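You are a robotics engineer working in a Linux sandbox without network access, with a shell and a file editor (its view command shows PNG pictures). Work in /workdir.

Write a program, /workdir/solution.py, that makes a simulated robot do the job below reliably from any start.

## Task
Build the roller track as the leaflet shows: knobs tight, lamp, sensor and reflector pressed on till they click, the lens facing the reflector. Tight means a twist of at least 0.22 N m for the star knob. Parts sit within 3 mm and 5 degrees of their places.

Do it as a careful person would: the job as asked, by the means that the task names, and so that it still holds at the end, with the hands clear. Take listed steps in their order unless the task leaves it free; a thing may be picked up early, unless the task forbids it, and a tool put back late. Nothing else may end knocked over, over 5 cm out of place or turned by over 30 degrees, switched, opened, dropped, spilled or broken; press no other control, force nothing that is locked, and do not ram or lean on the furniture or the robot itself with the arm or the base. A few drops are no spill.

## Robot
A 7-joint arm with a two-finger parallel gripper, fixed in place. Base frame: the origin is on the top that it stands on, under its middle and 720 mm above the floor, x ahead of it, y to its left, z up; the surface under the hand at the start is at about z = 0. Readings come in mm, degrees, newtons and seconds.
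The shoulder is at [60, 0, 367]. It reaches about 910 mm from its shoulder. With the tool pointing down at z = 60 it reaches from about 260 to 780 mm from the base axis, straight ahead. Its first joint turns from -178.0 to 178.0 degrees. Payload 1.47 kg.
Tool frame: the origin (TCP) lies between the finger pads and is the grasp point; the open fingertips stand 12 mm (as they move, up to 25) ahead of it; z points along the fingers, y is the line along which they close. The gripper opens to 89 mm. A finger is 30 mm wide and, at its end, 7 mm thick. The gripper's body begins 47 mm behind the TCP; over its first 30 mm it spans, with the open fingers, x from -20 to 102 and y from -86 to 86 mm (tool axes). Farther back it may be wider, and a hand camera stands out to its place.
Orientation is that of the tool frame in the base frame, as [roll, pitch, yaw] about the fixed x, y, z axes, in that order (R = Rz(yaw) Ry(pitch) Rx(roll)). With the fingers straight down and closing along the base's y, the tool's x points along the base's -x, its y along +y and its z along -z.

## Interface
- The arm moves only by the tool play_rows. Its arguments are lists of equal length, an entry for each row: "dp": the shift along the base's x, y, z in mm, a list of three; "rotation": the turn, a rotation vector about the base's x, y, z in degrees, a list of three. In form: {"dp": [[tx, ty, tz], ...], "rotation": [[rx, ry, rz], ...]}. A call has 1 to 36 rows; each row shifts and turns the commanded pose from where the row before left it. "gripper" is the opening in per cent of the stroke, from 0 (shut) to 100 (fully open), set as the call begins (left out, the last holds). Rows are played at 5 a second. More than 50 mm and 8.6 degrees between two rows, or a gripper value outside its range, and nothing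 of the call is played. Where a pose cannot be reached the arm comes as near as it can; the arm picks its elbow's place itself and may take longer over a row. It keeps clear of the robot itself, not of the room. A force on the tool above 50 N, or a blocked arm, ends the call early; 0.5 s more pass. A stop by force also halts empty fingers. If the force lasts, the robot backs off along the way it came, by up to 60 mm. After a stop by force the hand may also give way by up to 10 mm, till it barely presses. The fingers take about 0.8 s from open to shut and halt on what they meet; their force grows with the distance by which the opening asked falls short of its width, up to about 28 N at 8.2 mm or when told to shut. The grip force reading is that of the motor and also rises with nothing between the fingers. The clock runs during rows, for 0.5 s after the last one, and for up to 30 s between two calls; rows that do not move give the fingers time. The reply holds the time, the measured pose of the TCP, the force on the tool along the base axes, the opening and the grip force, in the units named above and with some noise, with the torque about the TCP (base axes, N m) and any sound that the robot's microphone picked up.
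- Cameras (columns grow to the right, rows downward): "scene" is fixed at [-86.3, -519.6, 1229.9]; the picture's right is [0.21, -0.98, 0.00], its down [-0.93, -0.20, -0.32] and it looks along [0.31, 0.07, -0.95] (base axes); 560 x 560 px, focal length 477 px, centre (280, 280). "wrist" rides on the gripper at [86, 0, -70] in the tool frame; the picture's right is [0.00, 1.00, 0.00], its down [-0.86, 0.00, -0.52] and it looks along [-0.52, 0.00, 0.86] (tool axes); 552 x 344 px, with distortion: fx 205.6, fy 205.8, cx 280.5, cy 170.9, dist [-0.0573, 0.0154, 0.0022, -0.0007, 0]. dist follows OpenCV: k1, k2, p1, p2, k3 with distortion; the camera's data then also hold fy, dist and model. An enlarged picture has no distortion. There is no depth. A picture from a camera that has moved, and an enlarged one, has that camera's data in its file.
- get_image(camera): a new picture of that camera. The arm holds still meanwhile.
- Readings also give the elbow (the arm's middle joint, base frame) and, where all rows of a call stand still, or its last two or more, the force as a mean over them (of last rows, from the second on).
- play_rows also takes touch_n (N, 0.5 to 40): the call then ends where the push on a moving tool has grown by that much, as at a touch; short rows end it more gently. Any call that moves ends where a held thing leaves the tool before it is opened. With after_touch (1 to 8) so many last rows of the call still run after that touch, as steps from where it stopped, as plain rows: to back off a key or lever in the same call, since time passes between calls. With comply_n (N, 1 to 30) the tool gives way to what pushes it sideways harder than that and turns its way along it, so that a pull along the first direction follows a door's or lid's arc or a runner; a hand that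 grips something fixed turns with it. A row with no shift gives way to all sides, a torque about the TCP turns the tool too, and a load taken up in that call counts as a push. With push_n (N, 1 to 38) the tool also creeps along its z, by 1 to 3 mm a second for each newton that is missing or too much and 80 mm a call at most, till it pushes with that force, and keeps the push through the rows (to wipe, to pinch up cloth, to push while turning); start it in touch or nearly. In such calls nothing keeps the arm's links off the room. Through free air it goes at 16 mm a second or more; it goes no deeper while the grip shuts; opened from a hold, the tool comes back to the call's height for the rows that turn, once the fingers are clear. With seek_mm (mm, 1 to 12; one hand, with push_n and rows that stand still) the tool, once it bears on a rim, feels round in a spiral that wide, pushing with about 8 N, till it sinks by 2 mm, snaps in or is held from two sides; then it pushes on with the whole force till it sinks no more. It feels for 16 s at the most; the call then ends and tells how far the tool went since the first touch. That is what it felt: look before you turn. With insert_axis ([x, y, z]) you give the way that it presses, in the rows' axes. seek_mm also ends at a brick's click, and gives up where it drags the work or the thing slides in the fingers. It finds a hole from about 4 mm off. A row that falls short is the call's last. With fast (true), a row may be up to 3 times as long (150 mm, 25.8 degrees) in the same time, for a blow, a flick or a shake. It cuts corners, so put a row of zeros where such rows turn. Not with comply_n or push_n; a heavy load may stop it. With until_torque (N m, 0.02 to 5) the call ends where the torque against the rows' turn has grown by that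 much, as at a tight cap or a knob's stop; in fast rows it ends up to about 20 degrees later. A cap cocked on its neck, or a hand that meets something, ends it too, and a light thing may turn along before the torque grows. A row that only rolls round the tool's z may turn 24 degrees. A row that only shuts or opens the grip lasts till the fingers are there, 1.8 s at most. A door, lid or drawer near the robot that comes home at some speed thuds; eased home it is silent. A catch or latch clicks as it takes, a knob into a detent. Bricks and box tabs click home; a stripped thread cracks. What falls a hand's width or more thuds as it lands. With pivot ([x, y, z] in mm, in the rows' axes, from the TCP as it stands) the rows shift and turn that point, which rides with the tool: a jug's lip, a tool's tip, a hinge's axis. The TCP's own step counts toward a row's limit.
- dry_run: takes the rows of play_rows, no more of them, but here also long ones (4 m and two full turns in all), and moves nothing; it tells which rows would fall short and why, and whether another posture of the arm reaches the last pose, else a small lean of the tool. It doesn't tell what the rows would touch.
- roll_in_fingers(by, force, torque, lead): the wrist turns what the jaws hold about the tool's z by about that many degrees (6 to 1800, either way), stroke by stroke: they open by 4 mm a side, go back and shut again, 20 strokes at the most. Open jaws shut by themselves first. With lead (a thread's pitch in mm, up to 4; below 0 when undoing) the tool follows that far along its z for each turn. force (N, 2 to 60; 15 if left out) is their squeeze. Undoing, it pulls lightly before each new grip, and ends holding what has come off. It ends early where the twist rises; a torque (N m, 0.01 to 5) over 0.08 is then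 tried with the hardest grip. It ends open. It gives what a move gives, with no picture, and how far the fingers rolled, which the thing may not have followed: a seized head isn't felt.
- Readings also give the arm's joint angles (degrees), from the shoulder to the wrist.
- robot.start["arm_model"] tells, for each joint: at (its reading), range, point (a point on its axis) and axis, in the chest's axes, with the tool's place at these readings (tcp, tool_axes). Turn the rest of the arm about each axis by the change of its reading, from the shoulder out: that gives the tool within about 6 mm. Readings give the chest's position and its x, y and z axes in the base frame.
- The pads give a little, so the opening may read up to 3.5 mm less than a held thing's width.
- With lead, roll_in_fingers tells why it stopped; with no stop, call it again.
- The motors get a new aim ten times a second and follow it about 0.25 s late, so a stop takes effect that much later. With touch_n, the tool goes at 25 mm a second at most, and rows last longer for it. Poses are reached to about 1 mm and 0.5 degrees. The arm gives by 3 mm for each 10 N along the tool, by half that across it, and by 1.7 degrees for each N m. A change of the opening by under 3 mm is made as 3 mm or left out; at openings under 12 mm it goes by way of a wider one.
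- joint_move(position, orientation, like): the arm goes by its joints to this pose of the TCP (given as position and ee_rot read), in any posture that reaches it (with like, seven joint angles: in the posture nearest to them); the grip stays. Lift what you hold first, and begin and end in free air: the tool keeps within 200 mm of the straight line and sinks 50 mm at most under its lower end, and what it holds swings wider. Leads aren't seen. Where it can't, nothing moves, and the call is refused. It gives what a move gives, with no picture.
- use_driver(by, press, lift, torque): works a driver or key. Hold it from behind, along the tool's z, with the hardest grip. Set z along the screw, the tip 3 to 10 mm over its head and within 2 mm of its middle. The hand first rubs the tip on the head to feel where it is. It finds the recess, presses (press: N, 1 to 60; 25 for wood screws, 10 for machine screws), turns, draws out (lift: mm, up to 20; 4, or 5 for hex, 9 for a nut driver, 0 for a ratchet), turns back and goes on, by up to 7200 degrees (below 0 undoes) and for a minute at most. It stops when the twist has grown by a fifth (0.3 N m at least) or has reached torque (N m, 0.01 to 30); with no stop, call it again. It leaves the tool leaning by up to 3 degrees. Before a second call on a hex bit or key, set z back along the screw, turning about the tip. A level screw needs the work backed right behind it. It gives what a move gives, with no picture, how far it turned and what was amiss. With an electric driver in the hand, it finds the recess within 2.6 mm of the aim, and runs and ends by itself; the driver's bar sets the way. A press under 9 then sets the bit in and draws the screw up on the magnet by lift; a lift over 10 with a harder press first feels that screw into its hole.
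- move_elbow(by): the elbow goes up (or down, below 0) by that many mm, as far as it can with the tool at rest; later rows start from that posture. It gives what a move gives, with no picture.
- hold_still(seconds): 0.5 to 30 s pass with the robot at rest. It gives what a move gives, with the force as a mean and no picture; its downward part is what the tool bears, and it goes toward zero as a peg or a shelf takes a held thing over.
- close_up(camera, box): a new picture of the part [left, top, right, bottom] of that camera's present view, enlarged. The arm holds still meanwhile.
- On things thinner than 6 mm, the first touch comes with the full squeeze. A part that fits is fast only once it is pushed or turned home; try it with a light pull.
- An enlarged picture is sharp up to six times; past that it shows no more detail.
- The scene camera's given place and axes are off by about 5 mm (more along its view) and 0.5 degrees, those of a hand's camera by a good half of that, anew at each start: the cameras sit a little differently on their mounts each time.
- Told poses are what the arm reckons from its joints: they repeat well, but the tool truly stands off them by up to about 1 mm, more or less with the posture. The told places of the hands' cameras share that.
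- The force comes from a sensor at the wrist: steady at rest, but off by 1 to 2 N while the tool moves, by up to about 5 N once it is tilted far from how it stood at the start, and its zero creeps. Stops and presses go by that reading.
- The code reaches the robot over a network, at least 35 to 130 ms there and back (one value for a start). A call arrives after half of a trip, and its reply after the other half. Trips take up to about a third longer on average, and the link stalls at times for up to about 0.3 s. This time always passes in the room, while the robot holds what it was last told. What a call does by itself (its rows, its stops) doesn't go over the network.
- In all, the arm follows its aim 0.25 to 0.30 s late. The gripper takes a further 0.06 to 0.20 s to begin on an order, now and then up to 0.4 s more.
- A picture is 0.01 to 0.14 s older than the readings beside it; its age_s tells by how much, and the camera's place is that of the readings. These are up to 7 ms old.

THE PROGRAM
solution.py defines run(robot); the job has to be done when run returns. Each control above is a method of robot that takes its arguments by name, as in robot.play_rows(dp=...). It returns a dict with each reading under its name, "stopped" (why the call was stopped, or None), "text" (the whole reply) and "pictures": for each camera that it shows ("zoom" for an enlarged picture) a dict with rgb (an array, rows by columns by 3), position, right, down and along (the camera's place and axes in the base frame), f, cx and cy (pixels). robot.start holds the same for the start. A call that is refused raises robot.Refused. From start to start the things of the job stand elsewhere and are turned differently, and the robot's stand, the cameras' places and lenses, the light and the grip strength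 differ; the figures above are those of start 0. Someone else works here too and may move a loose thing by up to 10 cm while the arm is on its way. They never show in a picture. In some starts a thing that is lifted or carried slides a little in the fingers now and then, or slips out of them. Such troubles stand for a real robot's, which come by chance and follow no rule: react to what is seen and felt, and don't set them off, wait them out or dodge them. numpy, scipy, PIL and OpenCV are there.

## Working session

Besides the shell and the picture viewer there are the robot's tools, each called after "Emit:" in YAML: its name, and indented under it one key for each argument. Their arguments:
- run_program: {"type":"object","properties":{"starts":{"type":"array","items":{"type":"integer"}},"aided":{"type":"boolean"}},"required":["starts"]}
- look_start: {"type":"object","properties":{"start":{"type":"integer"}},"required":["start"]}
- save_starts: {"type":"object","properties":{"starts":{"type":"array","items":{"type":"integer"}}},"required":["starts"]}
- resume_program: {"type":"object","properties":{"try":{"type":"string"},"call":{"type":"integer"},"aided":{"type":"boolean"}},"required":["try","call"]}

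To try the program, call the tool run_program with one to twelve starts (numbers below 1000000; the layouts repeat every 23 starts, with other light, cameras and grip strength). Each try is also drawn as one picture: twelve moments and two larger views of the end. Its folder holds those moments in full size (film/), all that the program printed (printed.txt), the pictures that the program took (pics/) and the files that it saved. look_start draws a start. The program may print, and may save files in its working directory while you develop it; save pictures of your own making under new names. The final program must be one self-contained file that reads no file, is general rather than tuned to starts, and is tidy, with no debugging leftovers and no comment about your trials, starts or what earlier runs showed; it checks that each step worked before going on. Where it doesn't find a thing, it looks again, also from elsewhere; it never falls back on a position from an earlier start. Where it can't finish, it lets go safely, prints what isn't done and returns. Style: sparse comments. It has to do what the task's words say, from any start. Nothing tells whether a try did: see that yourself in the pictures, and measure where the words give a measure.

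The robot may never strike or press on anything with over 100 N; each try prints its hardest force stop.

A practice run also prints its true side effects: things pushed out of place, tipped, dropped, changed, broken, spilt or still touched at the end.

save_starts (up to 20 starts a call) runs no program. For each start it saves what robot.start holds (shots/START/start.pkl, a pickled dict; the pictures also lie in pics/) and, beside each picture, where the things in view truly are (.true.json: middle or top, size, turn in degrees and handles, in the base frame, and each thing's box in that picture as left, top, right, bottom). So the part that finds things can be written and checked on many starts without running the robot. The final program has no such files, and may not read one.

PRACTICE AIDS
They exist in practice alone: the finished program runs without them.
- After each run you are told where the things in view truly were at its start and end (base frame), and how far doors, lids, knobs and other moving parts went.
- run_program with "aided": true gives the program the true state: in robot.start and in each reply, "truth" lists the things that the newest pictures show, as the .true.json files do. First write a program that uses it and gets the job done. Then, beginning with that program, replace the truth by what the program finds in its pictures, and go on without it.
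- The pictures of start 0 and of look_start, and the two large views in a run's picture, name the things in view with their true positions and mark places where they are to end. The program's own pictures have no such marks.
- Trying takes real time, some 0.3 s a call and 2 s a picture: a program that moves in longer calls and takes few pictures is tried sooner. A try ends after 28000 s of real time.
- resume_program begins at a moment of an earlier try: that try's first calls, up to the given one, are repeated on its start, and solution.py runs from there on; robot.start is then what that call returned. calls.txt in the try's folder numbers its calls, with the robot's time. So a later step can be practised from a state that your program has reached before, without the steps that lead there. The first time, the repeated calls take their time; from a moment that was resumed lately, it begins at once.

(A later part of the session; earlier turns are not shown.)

```bash
cd /workdir; ls; wc -l src/*.py; cat build.py; cat final.py
```

```text
base.py
build.py
dev.py
exp1.py
exp2.py
exp3.py
exp4.py
exp5.py
exp6.py
final.py
fs.py
k.py
lg.py
ls.py
m1.py
m2.py
m3.py
mont.py
pics
q.sh
runs
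sh.py
shots
sim.py
solution.py
src
src_bak1
src_bak2
src_bak3
src_bak4
src_bak5
start0
sub.py
t1.py
t10.py
t11.py
t12.py
t13.py
t14.py
t15.py
t16.py
t17.py
t18.py
t19.py
t2.py
t20.py
t21.py
t22.py
t23.py
t24.py
t25.py
t26.py
t27.py
t28.py
t29.py
t3.py
t30.py
t31.py
t32.py
t33.py
t34.py
t35.py
t36.py
t37.py
t38.py
t39.py
t4.py
t40.py
t41.py
t42.py
t43.py
t44.py
t5.py
t6.py
t7.py
t8.py
t9.py
tmp
top.py
tri.py
truth.py
   221 src/a_geo.py
   146 src/b_shapes.py
   249 src/c_view.py
   320 src/d_find.py
   192 src/e_arm.py
   432 src/f_plan.py
   612 src/g_job.py
    84 src/z_dbg.py
  2256 total
import sys,glob
files=[f for f in sorted(glob.glob('/workdir/src/*.py'))]+sys.argv[1:]
open('/workdir/solution.py','w').write('\n\n'.join(open(f).read() for f in files))
import glob,re,sys
out=[]
for f in sorted(glob.glob('/workdir/src/*.py')):
    if 'z_dbg' in f: continue
    lines=[l for l in open(f).read().rstrip('\n').split('\n') if not re.match(r'\s*(log|show|trace|record|checkpoint)\(',l) and '#dbg' not in l]
    out.append('\n'.join(lines))
s='\n\n\n'.join(out)+'\n'
s=s.replace('except (Trouble, self.arm.robot.Refused) as trouble:\n                troubles','except (Trouble, self.arm.robot.Refused):\n                troubles')
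open(sys.argv[1] if len(sys.argv)>1 else '/workdir/solution.py','w').write(s)
compile(s,'s','exec'); print(s.count('\n'),'lines; long:',sum(len(l)>130 for l in s.split('\n')))
```

```bash
cd /workdir; cat src/g_job.py
```

```text
# ---------------------------------------------------------------- the job

class Step:
    """A part's place on the frame, the height over it at which the part begins to go on, and at which it then rests."""

    def __init__(self, kind, place, lead_in, rest=0):
        self.kind, self.place, self.lead_in, self.rest = kind, place, lead_in, rest
        self.thing = None

    def holds(self, T):
        """Whether a part at a pose (in the frame's axes) is on this place, fastened or not."""
        offset, centre, period = inv(self.place) @ T, SHAPES[self.kind].centre, SYMMETRY.get(self.kind, 360)
        shift = put(offset, centre) - centre
        askew = max(angle(offset[:3, 2], Z), abs(wrap(heading(offset[:3, 0]), period)) * (period > 15))
        return norm(shift[:2]) < 3 and -3 < shift[2] < self.rest + 3 and askew < 5


def leaflet_steps():
    return ([Step("steel roller", flat(u, 0, TOP - 8, 90), 23) for u in SLOTS[:5]]
            + [Step("brake roller", flat(SLOTS[5], 0, TOP - 8, 90), 23)]
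            + [Step("guide rail", flat(0, 80, TOP), 16), Step("guide rail", flat(0, -80, TOP, 180), 16)]
            + [Step("star knob", flat(u, v, TOP + 3), 13, THREAD) for u, v in STUDS]
            + [Step("end stop", flat(PIN_U, 0, TOP, 90), 26),
               Step("reflector", flat(PEG_U, SIDE_V, TOP, 180), 15, 1),
               Step("light sensor", flat(PEG_U, -SIDE_V, TOP), 15, 1),
               Step("signal lamp", flat(SOCKET_U, SIDE_V, TOP), 12, 1)])


TRIES = 8
THREAD = 6.2  # mm, at one turn each
TIGHT = 0.22  # N m
CLICKING = ("reflector", "light sensor", "signal lamp")
FACINGS = (0, 25, -25, 90, 180, 270)
NUDGES = [(0, 0), (0, 0), (1.5, 0), (-1.5, 0), (0, 1.5), (0, -1.5)]


class Trouble(Exception):
    """A step didn't go as it should."""


class Job:
    def __init__(self, robot):
        self.arm = Arm(robot)
        self.kin = self.arm.kin
        self.steps = leaflet_steps()
        self.world, self.surveyed = None, False
        self.held = self.grasp = self.in_hand = None
        self.focus = self.arm.T[:3, 3]
        self.offsets = itertools.cycle((0, 15, -8))
        self.unfound = 0

    # ------------------------------------------------------------ looking

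    def wide_views(self):
        width, height = self.arm.camera.size
        self.arm.wait()
        return [self.arm.picture((left, 0, left + 0.58 * width, 0.58 * height)) for left in (0, 0.42 * width)]

    def sweep(self, centre):
        """Wide pictures from high stops round the shoulder, with the camera first to one side and then to the other."""
        arm, views = self.arm, []
        bearing = np.clip(heading(centre - self.kin.shoulder), -90, 25) + next(self.offsets)
        stops = [self.kin.perch(bearing + b, 90) for b in (75, 45, 15, -15, -42)]
        stops += [self.kin.perch(bearing + b, -90) for b in (-45, -15, 15, 45, 75)]
        if self.world:
            self.travel(stops[0], STROKE)
        else:
            arm.follow([shifted(arm.T, Z * (400 - arm.T[2, 3]))], opening=STROKE)
        for stop in stops:
            arm.reposture(stop)
            views += self.wide_views()
        return views

    def frame_views(self):
        """Close views of the frame from all sides."""
        arm, world, views = self.arm, self.world, []
        goals = [world.frame @ flat(u, 0, 170, yaw) @ pose(R=DOWN) for u, yaw in ((100, 90), (100, 0), (-40, 270), (-80, 180))]
        for goal in sorted((T for T in goals if world.posture(T) is not None), key=lambda T: world.posture(T)[6]):
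            self.travel(goal, STROKE)
            arm.wait()
            views.append(arm.picture(np.tile(arm.camera.size, 2) * [0.19, 0, 0.81, 0.62]))
        return views

    def survey(self):
        arm = self.arm
        scene = View(arm.robot.start["pictures"]["scene"])
        blue = np.argwhere(scene.rgb[..., 2] > 1.5 * scene.rgb[..., 0] + 10)[:, ::-1]
        guesses = [np.median(scene.on_level(blue, TOP), 0)] if len(blue) > 50 else []
        for centre in guesses + [self.kin.from_polar(b, 400, 0, 0, 0, 0)[:3, 3] for b in (-30, -90, 25)]:
            views = self.sweep(centre)
            arm.table[:] = table_colour(views, centre)
            frame = find_frame(views, centre)
            if frame is not None:
                break
        else:
            raise Trouble("the frame isn't in sight")
        ground = Ground(views, frame)
        self.world = world = World(self.kin, frame, ground, find_fixtures(ground, frame))
        chart = Chart(views, world.middle, 640, 3, world.masks())
        for kind in KINDS:
            world.things += find_parts(chart, ground, kind, world.bodies())
        ground.explain(world.bodies())
        close = nearest_views(views, FRAME, frame, []) + self.frame_views()
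        world.frame = calibrate(close, frame, 4, blockers=[(t.shape, t.T) for t in world.things])[0]
        log("  frame", world.frame[:2, 3], heading(world.frame[:3, 0]))
        self.surveyed = True
        self.hunt(views, world.middle, 640)

    def hunt(self, views, centre, half):
        """Looks for the missing parts in pictures of a region, and examines what may be one."""
        world = self.world
        for kind in filter(world.missing, KINDS):
            tried = []
            for thing in world.search(views, kind, centre, half, world.missing(kind) + 3):
                if world.missing(kind) and thing.score > 0.15 and all(norm(thing.centre - t.centre) > 20 for t in world.things + tried):
                    tried.append(thing)
                    world.things.append(thing)
                    self.examine(thing)
        world.ground.explain(world.bodies())
        log("  known", [(t.kind.split()[-1], *t.centre.round().astype(int).tolist(), round(heading(t.T[:3, 0])), round(float(t.score), 2)) for t in world.loose()])

    def update(self, views, centre, half):
        """Brings the loose things up to date with new pictures of a region."""
        world = self.world
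        for thing in world.loose():
            others = world.bodies(thing)
            if sum(shown(view, thing.shape, thing.T, others) > 0.7 for view in views) > 1:
                seen = match(views, thing.kind, [thing.T], others, 5)
                log(f"  check {thing.kind} {seen.centre.round()} score {seen.score:.2f}")
                if seen.score < 0.3:
                    world.things.remove(thing)
        self.hunt(views, centre, half)

    def look_round(self, place, step):
        """Looks at what has changed round a place, and over the whole table for a part that is newly missed or now needed."""
        world, offset, views = self.world, (place - self.kin.shoulder)[:2], []
        for spin in np.array([80, -80]) * (1 if self.arm.joints[6] > 0 else -1):
            stops = (self.kin.from_polar(heading(offset), np.clip(norm(offset), 340, limit), 320, 0, 0, spin) for limit in (580, 500, 420))
            self.travel(next(filter(world.is_free, stops), self.kin.perch(heading(offset), spin)), STROKE)
            views += self.wide_views()
        self.update(views, place, 300)
        if sum(map(world.missing, KINDS)) > self.unfound or (step and not world.loose(step.kind)):
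            self.update(self.sweep(world.middle), world.middle, 640)
        self.unfound = sum(map(world.missing, KINDS))

    def examine(self, thing):
        """Finds out from three sides how a thing lies. If it isn't there, it counts as missing."""
        arm, world, views, reach = self.arm, self.world, [], thing.shape.radius + 25
        thing.sure, thing.examined = False, True
        for T, opening in list(world.viewpoints(thing.centre))[::1 if arm.joints[6] < 0 else -1]:
            self.travel(T, opening)
            arm.wait()
            views.append(arm.look(thing.centre + corners((-reach, reach), (-reach, reach), [0])))
        found = world.search(views, thing.kind, thing.centre, reach + 35, 2, thing) if views else []
        thing.sure = bool(found) and found[0].score > min(KINDS[thing.kind].clear, 0.42)
        if thing.sure:
            thing.T, thing.score = found[0].T, found[0].score
        else:
            world.things.remove(thing)
        log(f"  examined {thing.kind} {thing.centre.round(1)} up {thing.T[2, :3].round(2)} yaw {heading(thing.T[:3, 0]):.0f} {[round(float(t.score), 2) for t in found]}")
        for view in views: show(view, [(thing.shape, thing.T)])  #dbg
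        return thing.sure

    def make_sure(self, thing):
        if not thing.sure and not self.examine(thing):
            raise Trouble(f"the {thing.kind} isn't where it was")

    def close_view(self, thing):
        self.arm.wait()
        return self.arm.look(put(thing.T, swept(thing.shape.vertices, X, [-12, 12])))

    def sight(self, thing):
        """Updates a loose thing's pose from close by; tells whether it was clearly seen."""
        view = self.close_view(thing)
        yaws = {"star knob": (0, 30), "reflector": FACINGS, "light sensor": FACINGS}.get(thing.kind, [0]) if thing.is_upright else [0]
        seen = match([view], thing.kind, [thing.T @ flat(0, 0, 0, yaw) for yaw in yaws], self.world.bodies(thing), 7)
        log(f"  sight {thing.kind} {seen.centre.round(1)} moved {untwist(inv(thing.T) @ seen.T).round(1)} score {seen.score:.2f}")
        show(view, [(thing.shape, seen.T)])
        if seen.score > KINDS[thing.kind].clear:
            thing.T = seen.T
        return seen.score > KINDS[thing.kind].clear

    def inspect(self):
        """Updates the held part's pose in the hand; it may have slid between the pads."""
        arm, thing = self.arm, self.held
        arm.wait()
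        self.check_grip()
        thing.T = T = arm.T @ self.in_hand
        if self.grasp.hold.style == "rough":
            return
        view = arm.look(put(T, swept(thing.shape.vertices, Z, [-8, 8])))
        about = pose(put(T, self.grasp.hold.centre), arm.T[:3, :3])

        def tried(guess, spread, reach, doubt):
            found, quality, _ = fit([view], thing.shape, guess, spread, reach, about=about)
            return quality * np.sqrt(agreement([view], thing.shape, found)) - doubt, found

        fits = [tried(T, [2, 0.8, 1.5, 0, 2 * thing.is_long, 0.4], 3, 0), tried(T, [4, 0.8, 4, 0, 6, 0.4], 6, 0.07),
                tried(T, [6, 0.8, 8, 0, 12, 0.4], 12, 0.12)]
        if max(score for score, _ in fits) < 0.42:
            slides = range(-48, 49, 12) if thing.is_long else (0, 12, -12)
            view = arm.look(swept(put(T, thing.shape.vertices), arm.T[:3, 0], slides))
            fits += [tried(about @ twist([x, 0, z, 0, pitch, 0]) @ inv(about) @ T, [5, 0.8, 5, 0, 7, 0.4], 7, 0.2)
                     for x, z, pitch in itertools.product(slides, (0, 9), range(-45, 46, 15))]
        found = max(fits, key=lambda row: row[0])[1]
        log(f"  hand#{len(SHOTS) - 1} H{int(np.argmax([f[0] for f in fits]))} {' '.join(map(str, untwist(inv(about) @ found @ inv(T) @ about)[[0, 1, 2, 4]].round(1)))} {max(f[0] for f in fits):.2f}")
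        show(view, [(thing.shape, found)])
        slide = untwist(inv(about) @ found @ inv(T) @ about) * [1, 0, 1, 0, 1, 0]
        thing.T = about @ twist(slide) @ inv(about) @ T
        self.in_hand = inv(arm.T) @ thing.T

    def confirm(self, step, views):
        """Checks that a fitted part sits in its place; if it doesn't, it counts as loose again."""
        world, thing = self.world, step.thing
        others = world.bodies(thing)
        views = nearest_views(views, thing.shape, thing.T, others, 2)
        yaws, spread = ((0, 20, 40), 15) if thing.kind == "star knob" else ([0], 2)
        fits = [fit(views, thing.shape, thing.T @ flat(0, 0, 0, yaw), [2, 2, 0, 0, 0, spread], 3, others) for yaw in yaws]
        T, quality, _ = max(fits, key=lambda row: row[1])
        tones = agreement(views, thing.shape, T, others) if views else 0
        log(f"  confirm {thing.kind} off {untwist(inv(thing.T) @ T).round(1)} quality {quality:.2f} tones {tones:.2f}")
        for view in views[:len(views) == 1]: show(view, [(thing.shape, T)])  #dbg
        if quality * np.sqrt(tones) > 0.3 and step.holds(inv(world.frame) @ T):
            return
        self.focus = thing.centre
        if not self.examine(thing) or not step.holds(inv(world.frame) @ thing.T):
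            step.thing, thing.fitted = None, False
            raise Trouble(f"the {step.kind} doesn't sit in its place")

    # ------------------------------------------------------------ moving

    def is_lost(self):
        return self.held and self.arm.width < 0.65 * self.grasp.hold.least

    def check_grip(self):
        if self.is_lost():
            self.focus = self.arm.T[:3, 3]
            raise Trouble(f"the {self.held.kind} slipped out")

    def move(self, path, step, **options):
        """A move through free air."""
        stop = self.arm.follow(path, step, **options)
        self.check_grip()
        if stop:
            raise Trouble(stop)

    def cross(self, goal, opening):
        """Goes to a pose by a clear way; tells whether it got there."""
        arm = self.arm
        load = hand_points(round(max(arm.width, opening or 0)), False)
        if self.held:
            load = np.vstack([load, put(self.in_hand, part_points(self.held.kind))])
        path = self.world.route(arm.T, arm.joints[6], goal, load, self.world.bodies(self.held))
        if path is None:
            return False
        self.move(path, 32 if self.held else 42, opening=opening)
        if (25 if arm.joints[3] < 165 else 10) < abs(arm.joints[2]) < 80 and goal[2, 3] < 300:
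            arm.call("move_elbow", by=200)
        return row_count(arm.T, goal, 20) < 0.3

    def unwind(self, goal, opening):
        """Brings the joints back to their plain posture, high up and far from the wall."""
        arm, kin = self.arm, self.kin
        bearing, *_, spin = kin.polar(arm.T, arm.joints[6])
        bearing = min(np.arange(-110, 71, 10), key=lambda b: abs(b - bearing) - 3 * self.world.elbow_room(kin.perch(b, 0)))
        self.cross(kin.perch(bearing, np.clip(spin, -150, 150)), opening)
        if arm.T[2, 3] < 280:
            self.move([shifted(arm.T, Z * (330 - arm.T[2, 3]))], 25)
        log("  unwind", arm.joints.round())
        arm.reposture(kin.perch(bearing, np.clip(wrap(kin.polar(goal, 0)[5]), -120, 120)))
        self.check_grip()

    def travel(self, goal, opening=None):
        if self.arm.is_wound or not self.cross(goal, opening) or self.arm.is_wound:
            self.unwind(goal, opening)
            if not self.cross(goal, opening):
                raise Trouble("the arm finds no way")

    def drag(self, thing, T, shift):
        """Presses the shut fingertips on a thing and draws it along the table."""
        arm, before = self.arm, thing.T
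        self.travel(shifted(T, 50 * Z), 0)
        thing.sure = self.sight(thing)
        self.make_sure(thing)
        T = shifted(T, thing.centre - put(before, thing.shape.centre))
        self.travel(shifted(T, 50 * Z), 0)
        thing.sure, thing.drags = False, thing.drags + 1
        if arm.follow([shifted(T, 15 * Z), shifted(T, -8 * Z)], 8, touch_n=3) and arm.T[2, 3] - T[2, 3] < 4:
            count = int(norm(shift) / 4)
            arm.push(9, 4)
            arm.rows([shift / count] * count, push_n=9, insert_axis=[0, 0, -1], touch_n=28)
            thing.T = shifted(thing.T, (arm.T - T)[:3, 3] * [1, 1, 0])
        self.move([shifted(arm.T, 50 * Z)], 12)

    def make_room(self, thing, target):
        """Where a thing is hard to grip, drags it clear or takes a neighbour away."""
        world = self.world
        for _ in range(4):
            self.make_sure(thing)
            grasp = world.grasp(thing, target)
            cost = grasp.cost - RIGHTING * thing.rest[1] if grasp else 40
            if cost > 14 and not thing.examined:
                thing.sure = False
            elif drag := world.drag(thing, target, cost):
                log(f"  drag {thing.kind} cost {cost:.1f} by {drag[1].round()}")
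                self.drag(thing, *drag)
            elif other := world.obstacle(thing, target, cost):
                log(f"  obstacle {other.kind} for {thing.kind} cost {cost:.1f}")
                self.pick(other)
                self.park()
            else:
                break

    def approach(self, thing, target):
        """Brings the open hand over a thing; gives the grasp."""
        arm, doubts = self.arm, 0
        self.focus = thing.centre
        self.make_room(thing, target)
        for looks in range(6):
            self.make_sure(thing)
            grasp = self.world.grasp(thing, target, near=arm.T)
            if grasp is None:
                thing.sure = False
                raise Trouble(f"there is no way to grip the {thing.kind}")
            log(f"  grasp {thing.kind} cost {grasp.cost:.1f} hold {grasp.hold.centre} open {grasp.opening} direct {grasp.direct} z {grasp.T[:3, 2].round(2)} rest {grasp.rest[1]}")
            if looks and row_count(arm.T, grasp.above, 12) < 1.6:
                break
            thing.failed.append(grasp.T)
            self.travel(grasp.above, grasp.opening)
            thing.failed.pop()
            if not self.sight(thing):
                thing.sure, doubts = doubts > 0, doubts + 1
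        return grasp

    def take(self, thing, grasp):
        arm, thing.sure = self.arm, False
        thing.failed.append(grasp.T)
        if row_count(arm.T, grasp.above, 12) > 1.6:
            self.travel(grasp.above, grasp.opening)
        self.move([grasp.above], 15, opening=grasp.opening)
        arm.follow([between(grasp.above, grasp.T, 0.4)], 12, touch_n=6) or arm.follow([grasp.T], 12, touch_n=6)
        short = norm(arm.T[:3, 3] - grasp.T[:3, 3])
        if grasp.hold.style == "scrape" and not arm.state["stopped"]:
            arm.follow([shifted(arm.T, -7 * Z)], 1.5, touch_n=2)
        if short > (3 if grasp.direct else 9):
            raise Trouble("the fingers met something")
        arm.grip(0)
        if not grasp.hold.least < arm.width < grasp.hold.width + 12:
            arm.grip(grasp.opening)
            raise Trouble(f"the fingers missed the {thing.kind}")
        self.held, self.grasp, self.in_hand = thing, grasp, shifted(grasp.in_hand, Z * short * (short > 2))

    def lift(self, *shifts):
        """Lifts the held part; if it is caught, lets go of it where it was."""
        arm = self.arm
        path = [shifted(arm.T, shift) for shift in (0, *shifts)]
        stop = arm.follow(path[1:], 12, touch_n=12)
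        self.check_grip()
        if stop or norm(np.array(arm.state["torque"])) > 0.5:
            arm.follow([T for T in path[::-1] if T[2, 3] < arm.T[2, 3] + 2] or path[:1], 8, touch_n=15)
            self.release()
            raise Trouble("a part is caught")

    def pick(self, thing, target=None):
        """Takes a thing up; tells whether it can be fitted at the target in that grip."""
        grasp = self.approach(thing, target)
        self.take(thing, grasp)
        self.lift(*grasp.lift)
        thing.failed.clear()
        self.inspect()
        return grasp.direct

    def release(self, spare=12):
        arm = self.arm
        self.held.T, self.held = arm.T @ self.in_hand, None
        arm.grip(self.grasp.hold.width + spare)
        arm.follow([shifted(arm.T, -60 * arm.T[:3, 2])], 18)

    def park(self):
        """Sets the held part down on the bare table, upright or a turn nearer to it."""
        arm, thing, ground = self.arm, self.held, self.world.ground
        target = next(self.world.frame @ step.place for step in self.steps if step.kind == thing.kind and not step.thing)
        for _ in range(3):
            plan = self.world.parking(thing, self.in_hand, self.grasp, target)
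            if plan is None:
                break
            T, place = plan
            log(f"  park {thing.kind} at {place[:3, 3].round()} up {place[2, :3].round(1)} z {T[:3, 2].round(2)}")
            self.focus = place[:3, 3]
            thing.bad_places.append(place)
            self.travel(shifted(T, 50 * Z))
            self.inspect()
            T = tool_poses(thing.kind, self.in_hand, place)[0]
            self.move([shifted(T, 50 * Z)], 10)
            arm.follow([shifted(T, -16 * Z)], 8, touch_n=4)
            self.check_grip()
            above = arm.T[2, 3] - T[2, 3]
            if above < 12 + 15 * (self.grasp.hold.style == "rough"):
                self.release(20 if abs(T[2, 1]) < 0.7 else 6)
                thing.T, thing.sure = place, self.grasp.rest[1] == 0 and abs(above) < 3
                return
            ground.unknown |= ground.chart.covered([(thing.bulk, place)], [10], 40)
            ground.explain([])
            self.move([shifted(T, 90 * Z)], 14)
        raise Trouble(f"there is no room to set the {thing.kind} down")

    def recover(self, step):
        """Frees the hand after a trouble and looks at what has happened."""
        arm, place = self.arm, self.focus
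        if self.is_lost():
            self.world.things.remove(self.held)
            self.held = None
        if self.held:
            self.lift(Z * np.clip(150 - arm.T[2, 3], 1, 50))
            self.inspect()
            self.park()
        elif arm.T[2, 3] < 140:
            arm.follow([shifted(arm.T, -50 * arm.T[:3, 2])], 12, touch_n=12)
        self.look_round(place, step)

    # ------------------------------------------------------------ fitting

    def lower(self, step):
        """Sets the held part onto its place, feeling for the way in."""
        arm, world, thing = self.arm, self.world, self.held
        target = world.frame @ step.place
        self.focus = target[:3, 3]
        cost, T = world.seating(thing, self.in_hand, self.grasp.hold.width, target, arm.joints[6])
        if cost == np.inf:
            raise Trouble(f"the {thing.kind} can't be fitted in this grip")
        self.travel(shifted(T, (step.lead_in + 22) * Z))
        for nudge in NUDGES:
            self.inspect()
            T = min(tool_poses(thing.kind, self.in_hand, target @ flat(*nudge)), key=lambda V: row_count(V, arm.T, 1e3))
            if world.posture(T) is None:
                break
            self.move([shifted(T, (step.lead_in + 14) * Z)], 10)
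            arm.follow([shifted(T, -5 * Z)], 3, touch_n=4)
            log("  touch", (arm.T @ self.in_hand)[:3, 3] - target[:3, 3])
            if arm.T[2, 3] - T[2, 3] > step.rest + 2.5:
                arm.push(7, 8, comply_n=1)
                log("  felt", (arm.T @ self.in_hand)[:3, 3] - target[:3, 3])
            self.check_grip()
            if arm.T[2, 3] - T[2, 3] < step.rest + 3:
                return
            self.lift((T[2, 3] + step.lead_in + 22 - arm.T[2, 3]) * Z)
        raise Trouble(f"the {thing.kind} won't go on")

    def is_fast(self):
        """Tries the held part with a light pull."""
        arm = self.arm
        arm.rows([Z] * 4)
        stop = arm.rows([Z] * 5, touch_n=3)
        arm.wait()
        log("  pull", arm.force, stop)
        return arm.force[2] < -2.2

    def press(self):
        arm = self.arm
        for force in (12, 19, 25, 31, 37):
            if any("snap" in sound or "click" in sound for sound in arm.sounds):
                return
            arm.push(force, 8)
        if not arm.sounds and not self.is_fast():
            raise Trouble(f"the {self.held.kind} doesn't click on")

    def twist_home(self, axis):
        """Turns a seated knob on in small steps, till it is well tight or the pads begin to ride over its lobes; gives the twist."""
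        arm, width, twists, peak = self.arm, self.arm.width, [0, 0], 0
        for count in range(14):
            arm.swivel(axis, 3, 3)
            twists.append(arm.twist)
            level = np.median(twists[-3:])
            peak = max(peak, level)
            if level > 1.6 * TIGHT or arm.width > width + 0.8 or (count > 4 and level < 0.07):
                break
        log("  twists", twists[2:], arm.width)
        return peak

    def tighten(self, step):
        """Screws the held knob down, stroke by stroke."""
        arm = self.arm
        target = self.world.frame @ step.place
        axis = target[:3, 3]
        start, span = self.world.stroke(self.held, self.grasp.in_hand, shifted(target, 1.5 * Z))
        if not span:
            raise Trouble("there is no room to turn the knob")

        def turned():
            return (heading(start[:3, 0]) - heading(arm.T[:3, 0]) + 45) % 360 - 45

        arm.swivel(axis, span - turned(), 8, push_n=5, comply_n=2, insert_axis=[0, 0, -1], until_torque=0.2)
        seated, twists = False, []
        for _ in range(int(360 * (THREAD + 2) / span) + 5):
            used = turned()
            if used > span - 42 or twists:
                arm.grip(44)
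                arm.swivel(axis, -60 * round(used / 60), 22, fast=True)
                used -= 60 * round(used / 60)
                arm.follow([flat(*axis[:2], 0, -used) @ flat(*-axis[:2]) @ start], 10)
                arm.grip(0)
                if not 26 < arm.width < 37:
                    raise Trouble("the knob came off")
            if seated:
                twists.append(self.twist_home(axis))
                if twists[-1] > 1.3 * TIGHT or sum(t > 1.1 * TIGHT for t in twists) > 1:
                    return
                seated = twists[-1] > 0.1
            else:
                if SHORT: return  #dbg
                seated = arm.swivel(axis, span - used, 8, span / 360, until_torque=0.12) or arm.twist > 0.1
                log(f"  turned from {used:.0f} twist {arm.twist} width {arm.width} {seated}")
        raise Trouble("the knob doesn't get tight")

    def choose(self, step):
        """The loose part that is best taken for a step."""
        world, best, worst = self.world, None, np.inf
        things = sorted(world.loose(step.kind), key=lambda t: norm(t.centre - self.arm.T[:3, 3]))
        if not things:
            raise Trouble(f"the {step.kind} isn't in sight")
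        for thing in [t for t in things if world.in_frame(t)] or things:
            grasp = len(things) > 1 and world.grasp(thing, world.frame @ step.place, worst=min(worst, 12))
            cost = grasp.cost if grasp else 50 + len(thing.failed)
            if cost < worst:
                best, worst = thing, cost - 2
        return best

    def retake(self, thing, target):
        """Grips a part that is on its place but may not be fast; a knob, where a stroke begins."""
        grasp = self.approach(thing, target)
        if thing.kind == "star knob":
            start = self.world.stroke(thing, grasp.in_hand, target)[0]
            yaw = 60 * round(wrap(heading(start[:3, 0]) - heading(grasp.T[:3, 0])) / 60)
            grasp.T = flat(*thing.centre[:2], 0, yaw) @ flat(*-thing.centre[:2]) @ grasp.T
        self.take(thing, grasp)

    def install(self, step):
        world, target = self.world, self.world.frame @ step.place
        thing, fastened = self.choose(step), step.kind == "star knob" or step.kind in CLICKING
        self.focus = thing.centre
        self.make_sure(thing)
        self.arm.sounds.clear()
        if not step.holds(inv(world.frame) @ thing.T):
            for _ in range(6):
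                if self.pick(thing, target):
                    break
                self.park()
            else:
                raise Trouble(f"there is no grip for fitting the {step.kind}")
            self.arm.sounds.clear()
            self.lower(step)
        elif fastened:
            self.retake(thing, target)
        if fastened:
            self.tighten(step) if step.kind == "star knob" else self.press()
        if self.held:
            self.release()
        step.thing, thing.fitted, thing.T = thing, True, target
        self.confirm(step, [self.close_view(thing)])

    def clear_frame(self, step):
        """Takes away what lies in or on the frame; one part for this step can stay."""
        inside = sorted(filter(self.world.in_frame, self.world.loose()), key=lambda t: t.kind == step.kind)
        for thing in inside:
            if (thing is not inside[-1] or thing.kind != step.kind) and self.world.in_frame(thing):
                self.pick(thing)
                self.park()

    def review(self):
        views = self.frame_views()
        for step in self.steps:
            self.confirm(step, views)

    def build(self):
        troubles, troubled = collections.Counter(), False
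        while True:
            step = next((step for step in self.steps if not step.thing), None)
            try:
                if not self.surveyed:
                    self.survey()
                elif troubled:
                    self.recover(step)
                if not troubled: checkpoint(self, sum(bool(s.thing) for s in self.steps))  #dbg
                if step is None:
                    return self.review()
                self.clear_frame(step)
                self.install(step)
                troubled = False
            except (Trouble, self.arm.robot.Refused) as trouble:
                log("TROUBLE", trouble)
                troubles[step] += 1
                troubled = True
                if troubles[step] > TRIES:
                    raise

    def finish(self):
        """Lets go of whatever is held and lifts the hand clear."""
        arm = self.arm
        if self.held:
            arm.follow([shifted(arm.T, -arm.T[2, 3] * Z)], 10, touch_n=4)
            self.release()
        arm.follow([shifted(arm.T, Z * max(220 - arm.T[2, 3], 0))], 25)


def run(robot):
    job = Job(robot)
    try:
        job.build()
    except (Trouble, robot.Refused) as trouble:
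        left = [step.kind for step in job.steps if not step.thing]
        print(f"Stopped, because {trouble}. Not fitted: {', '.join(left)}.")
    job.finish()
```

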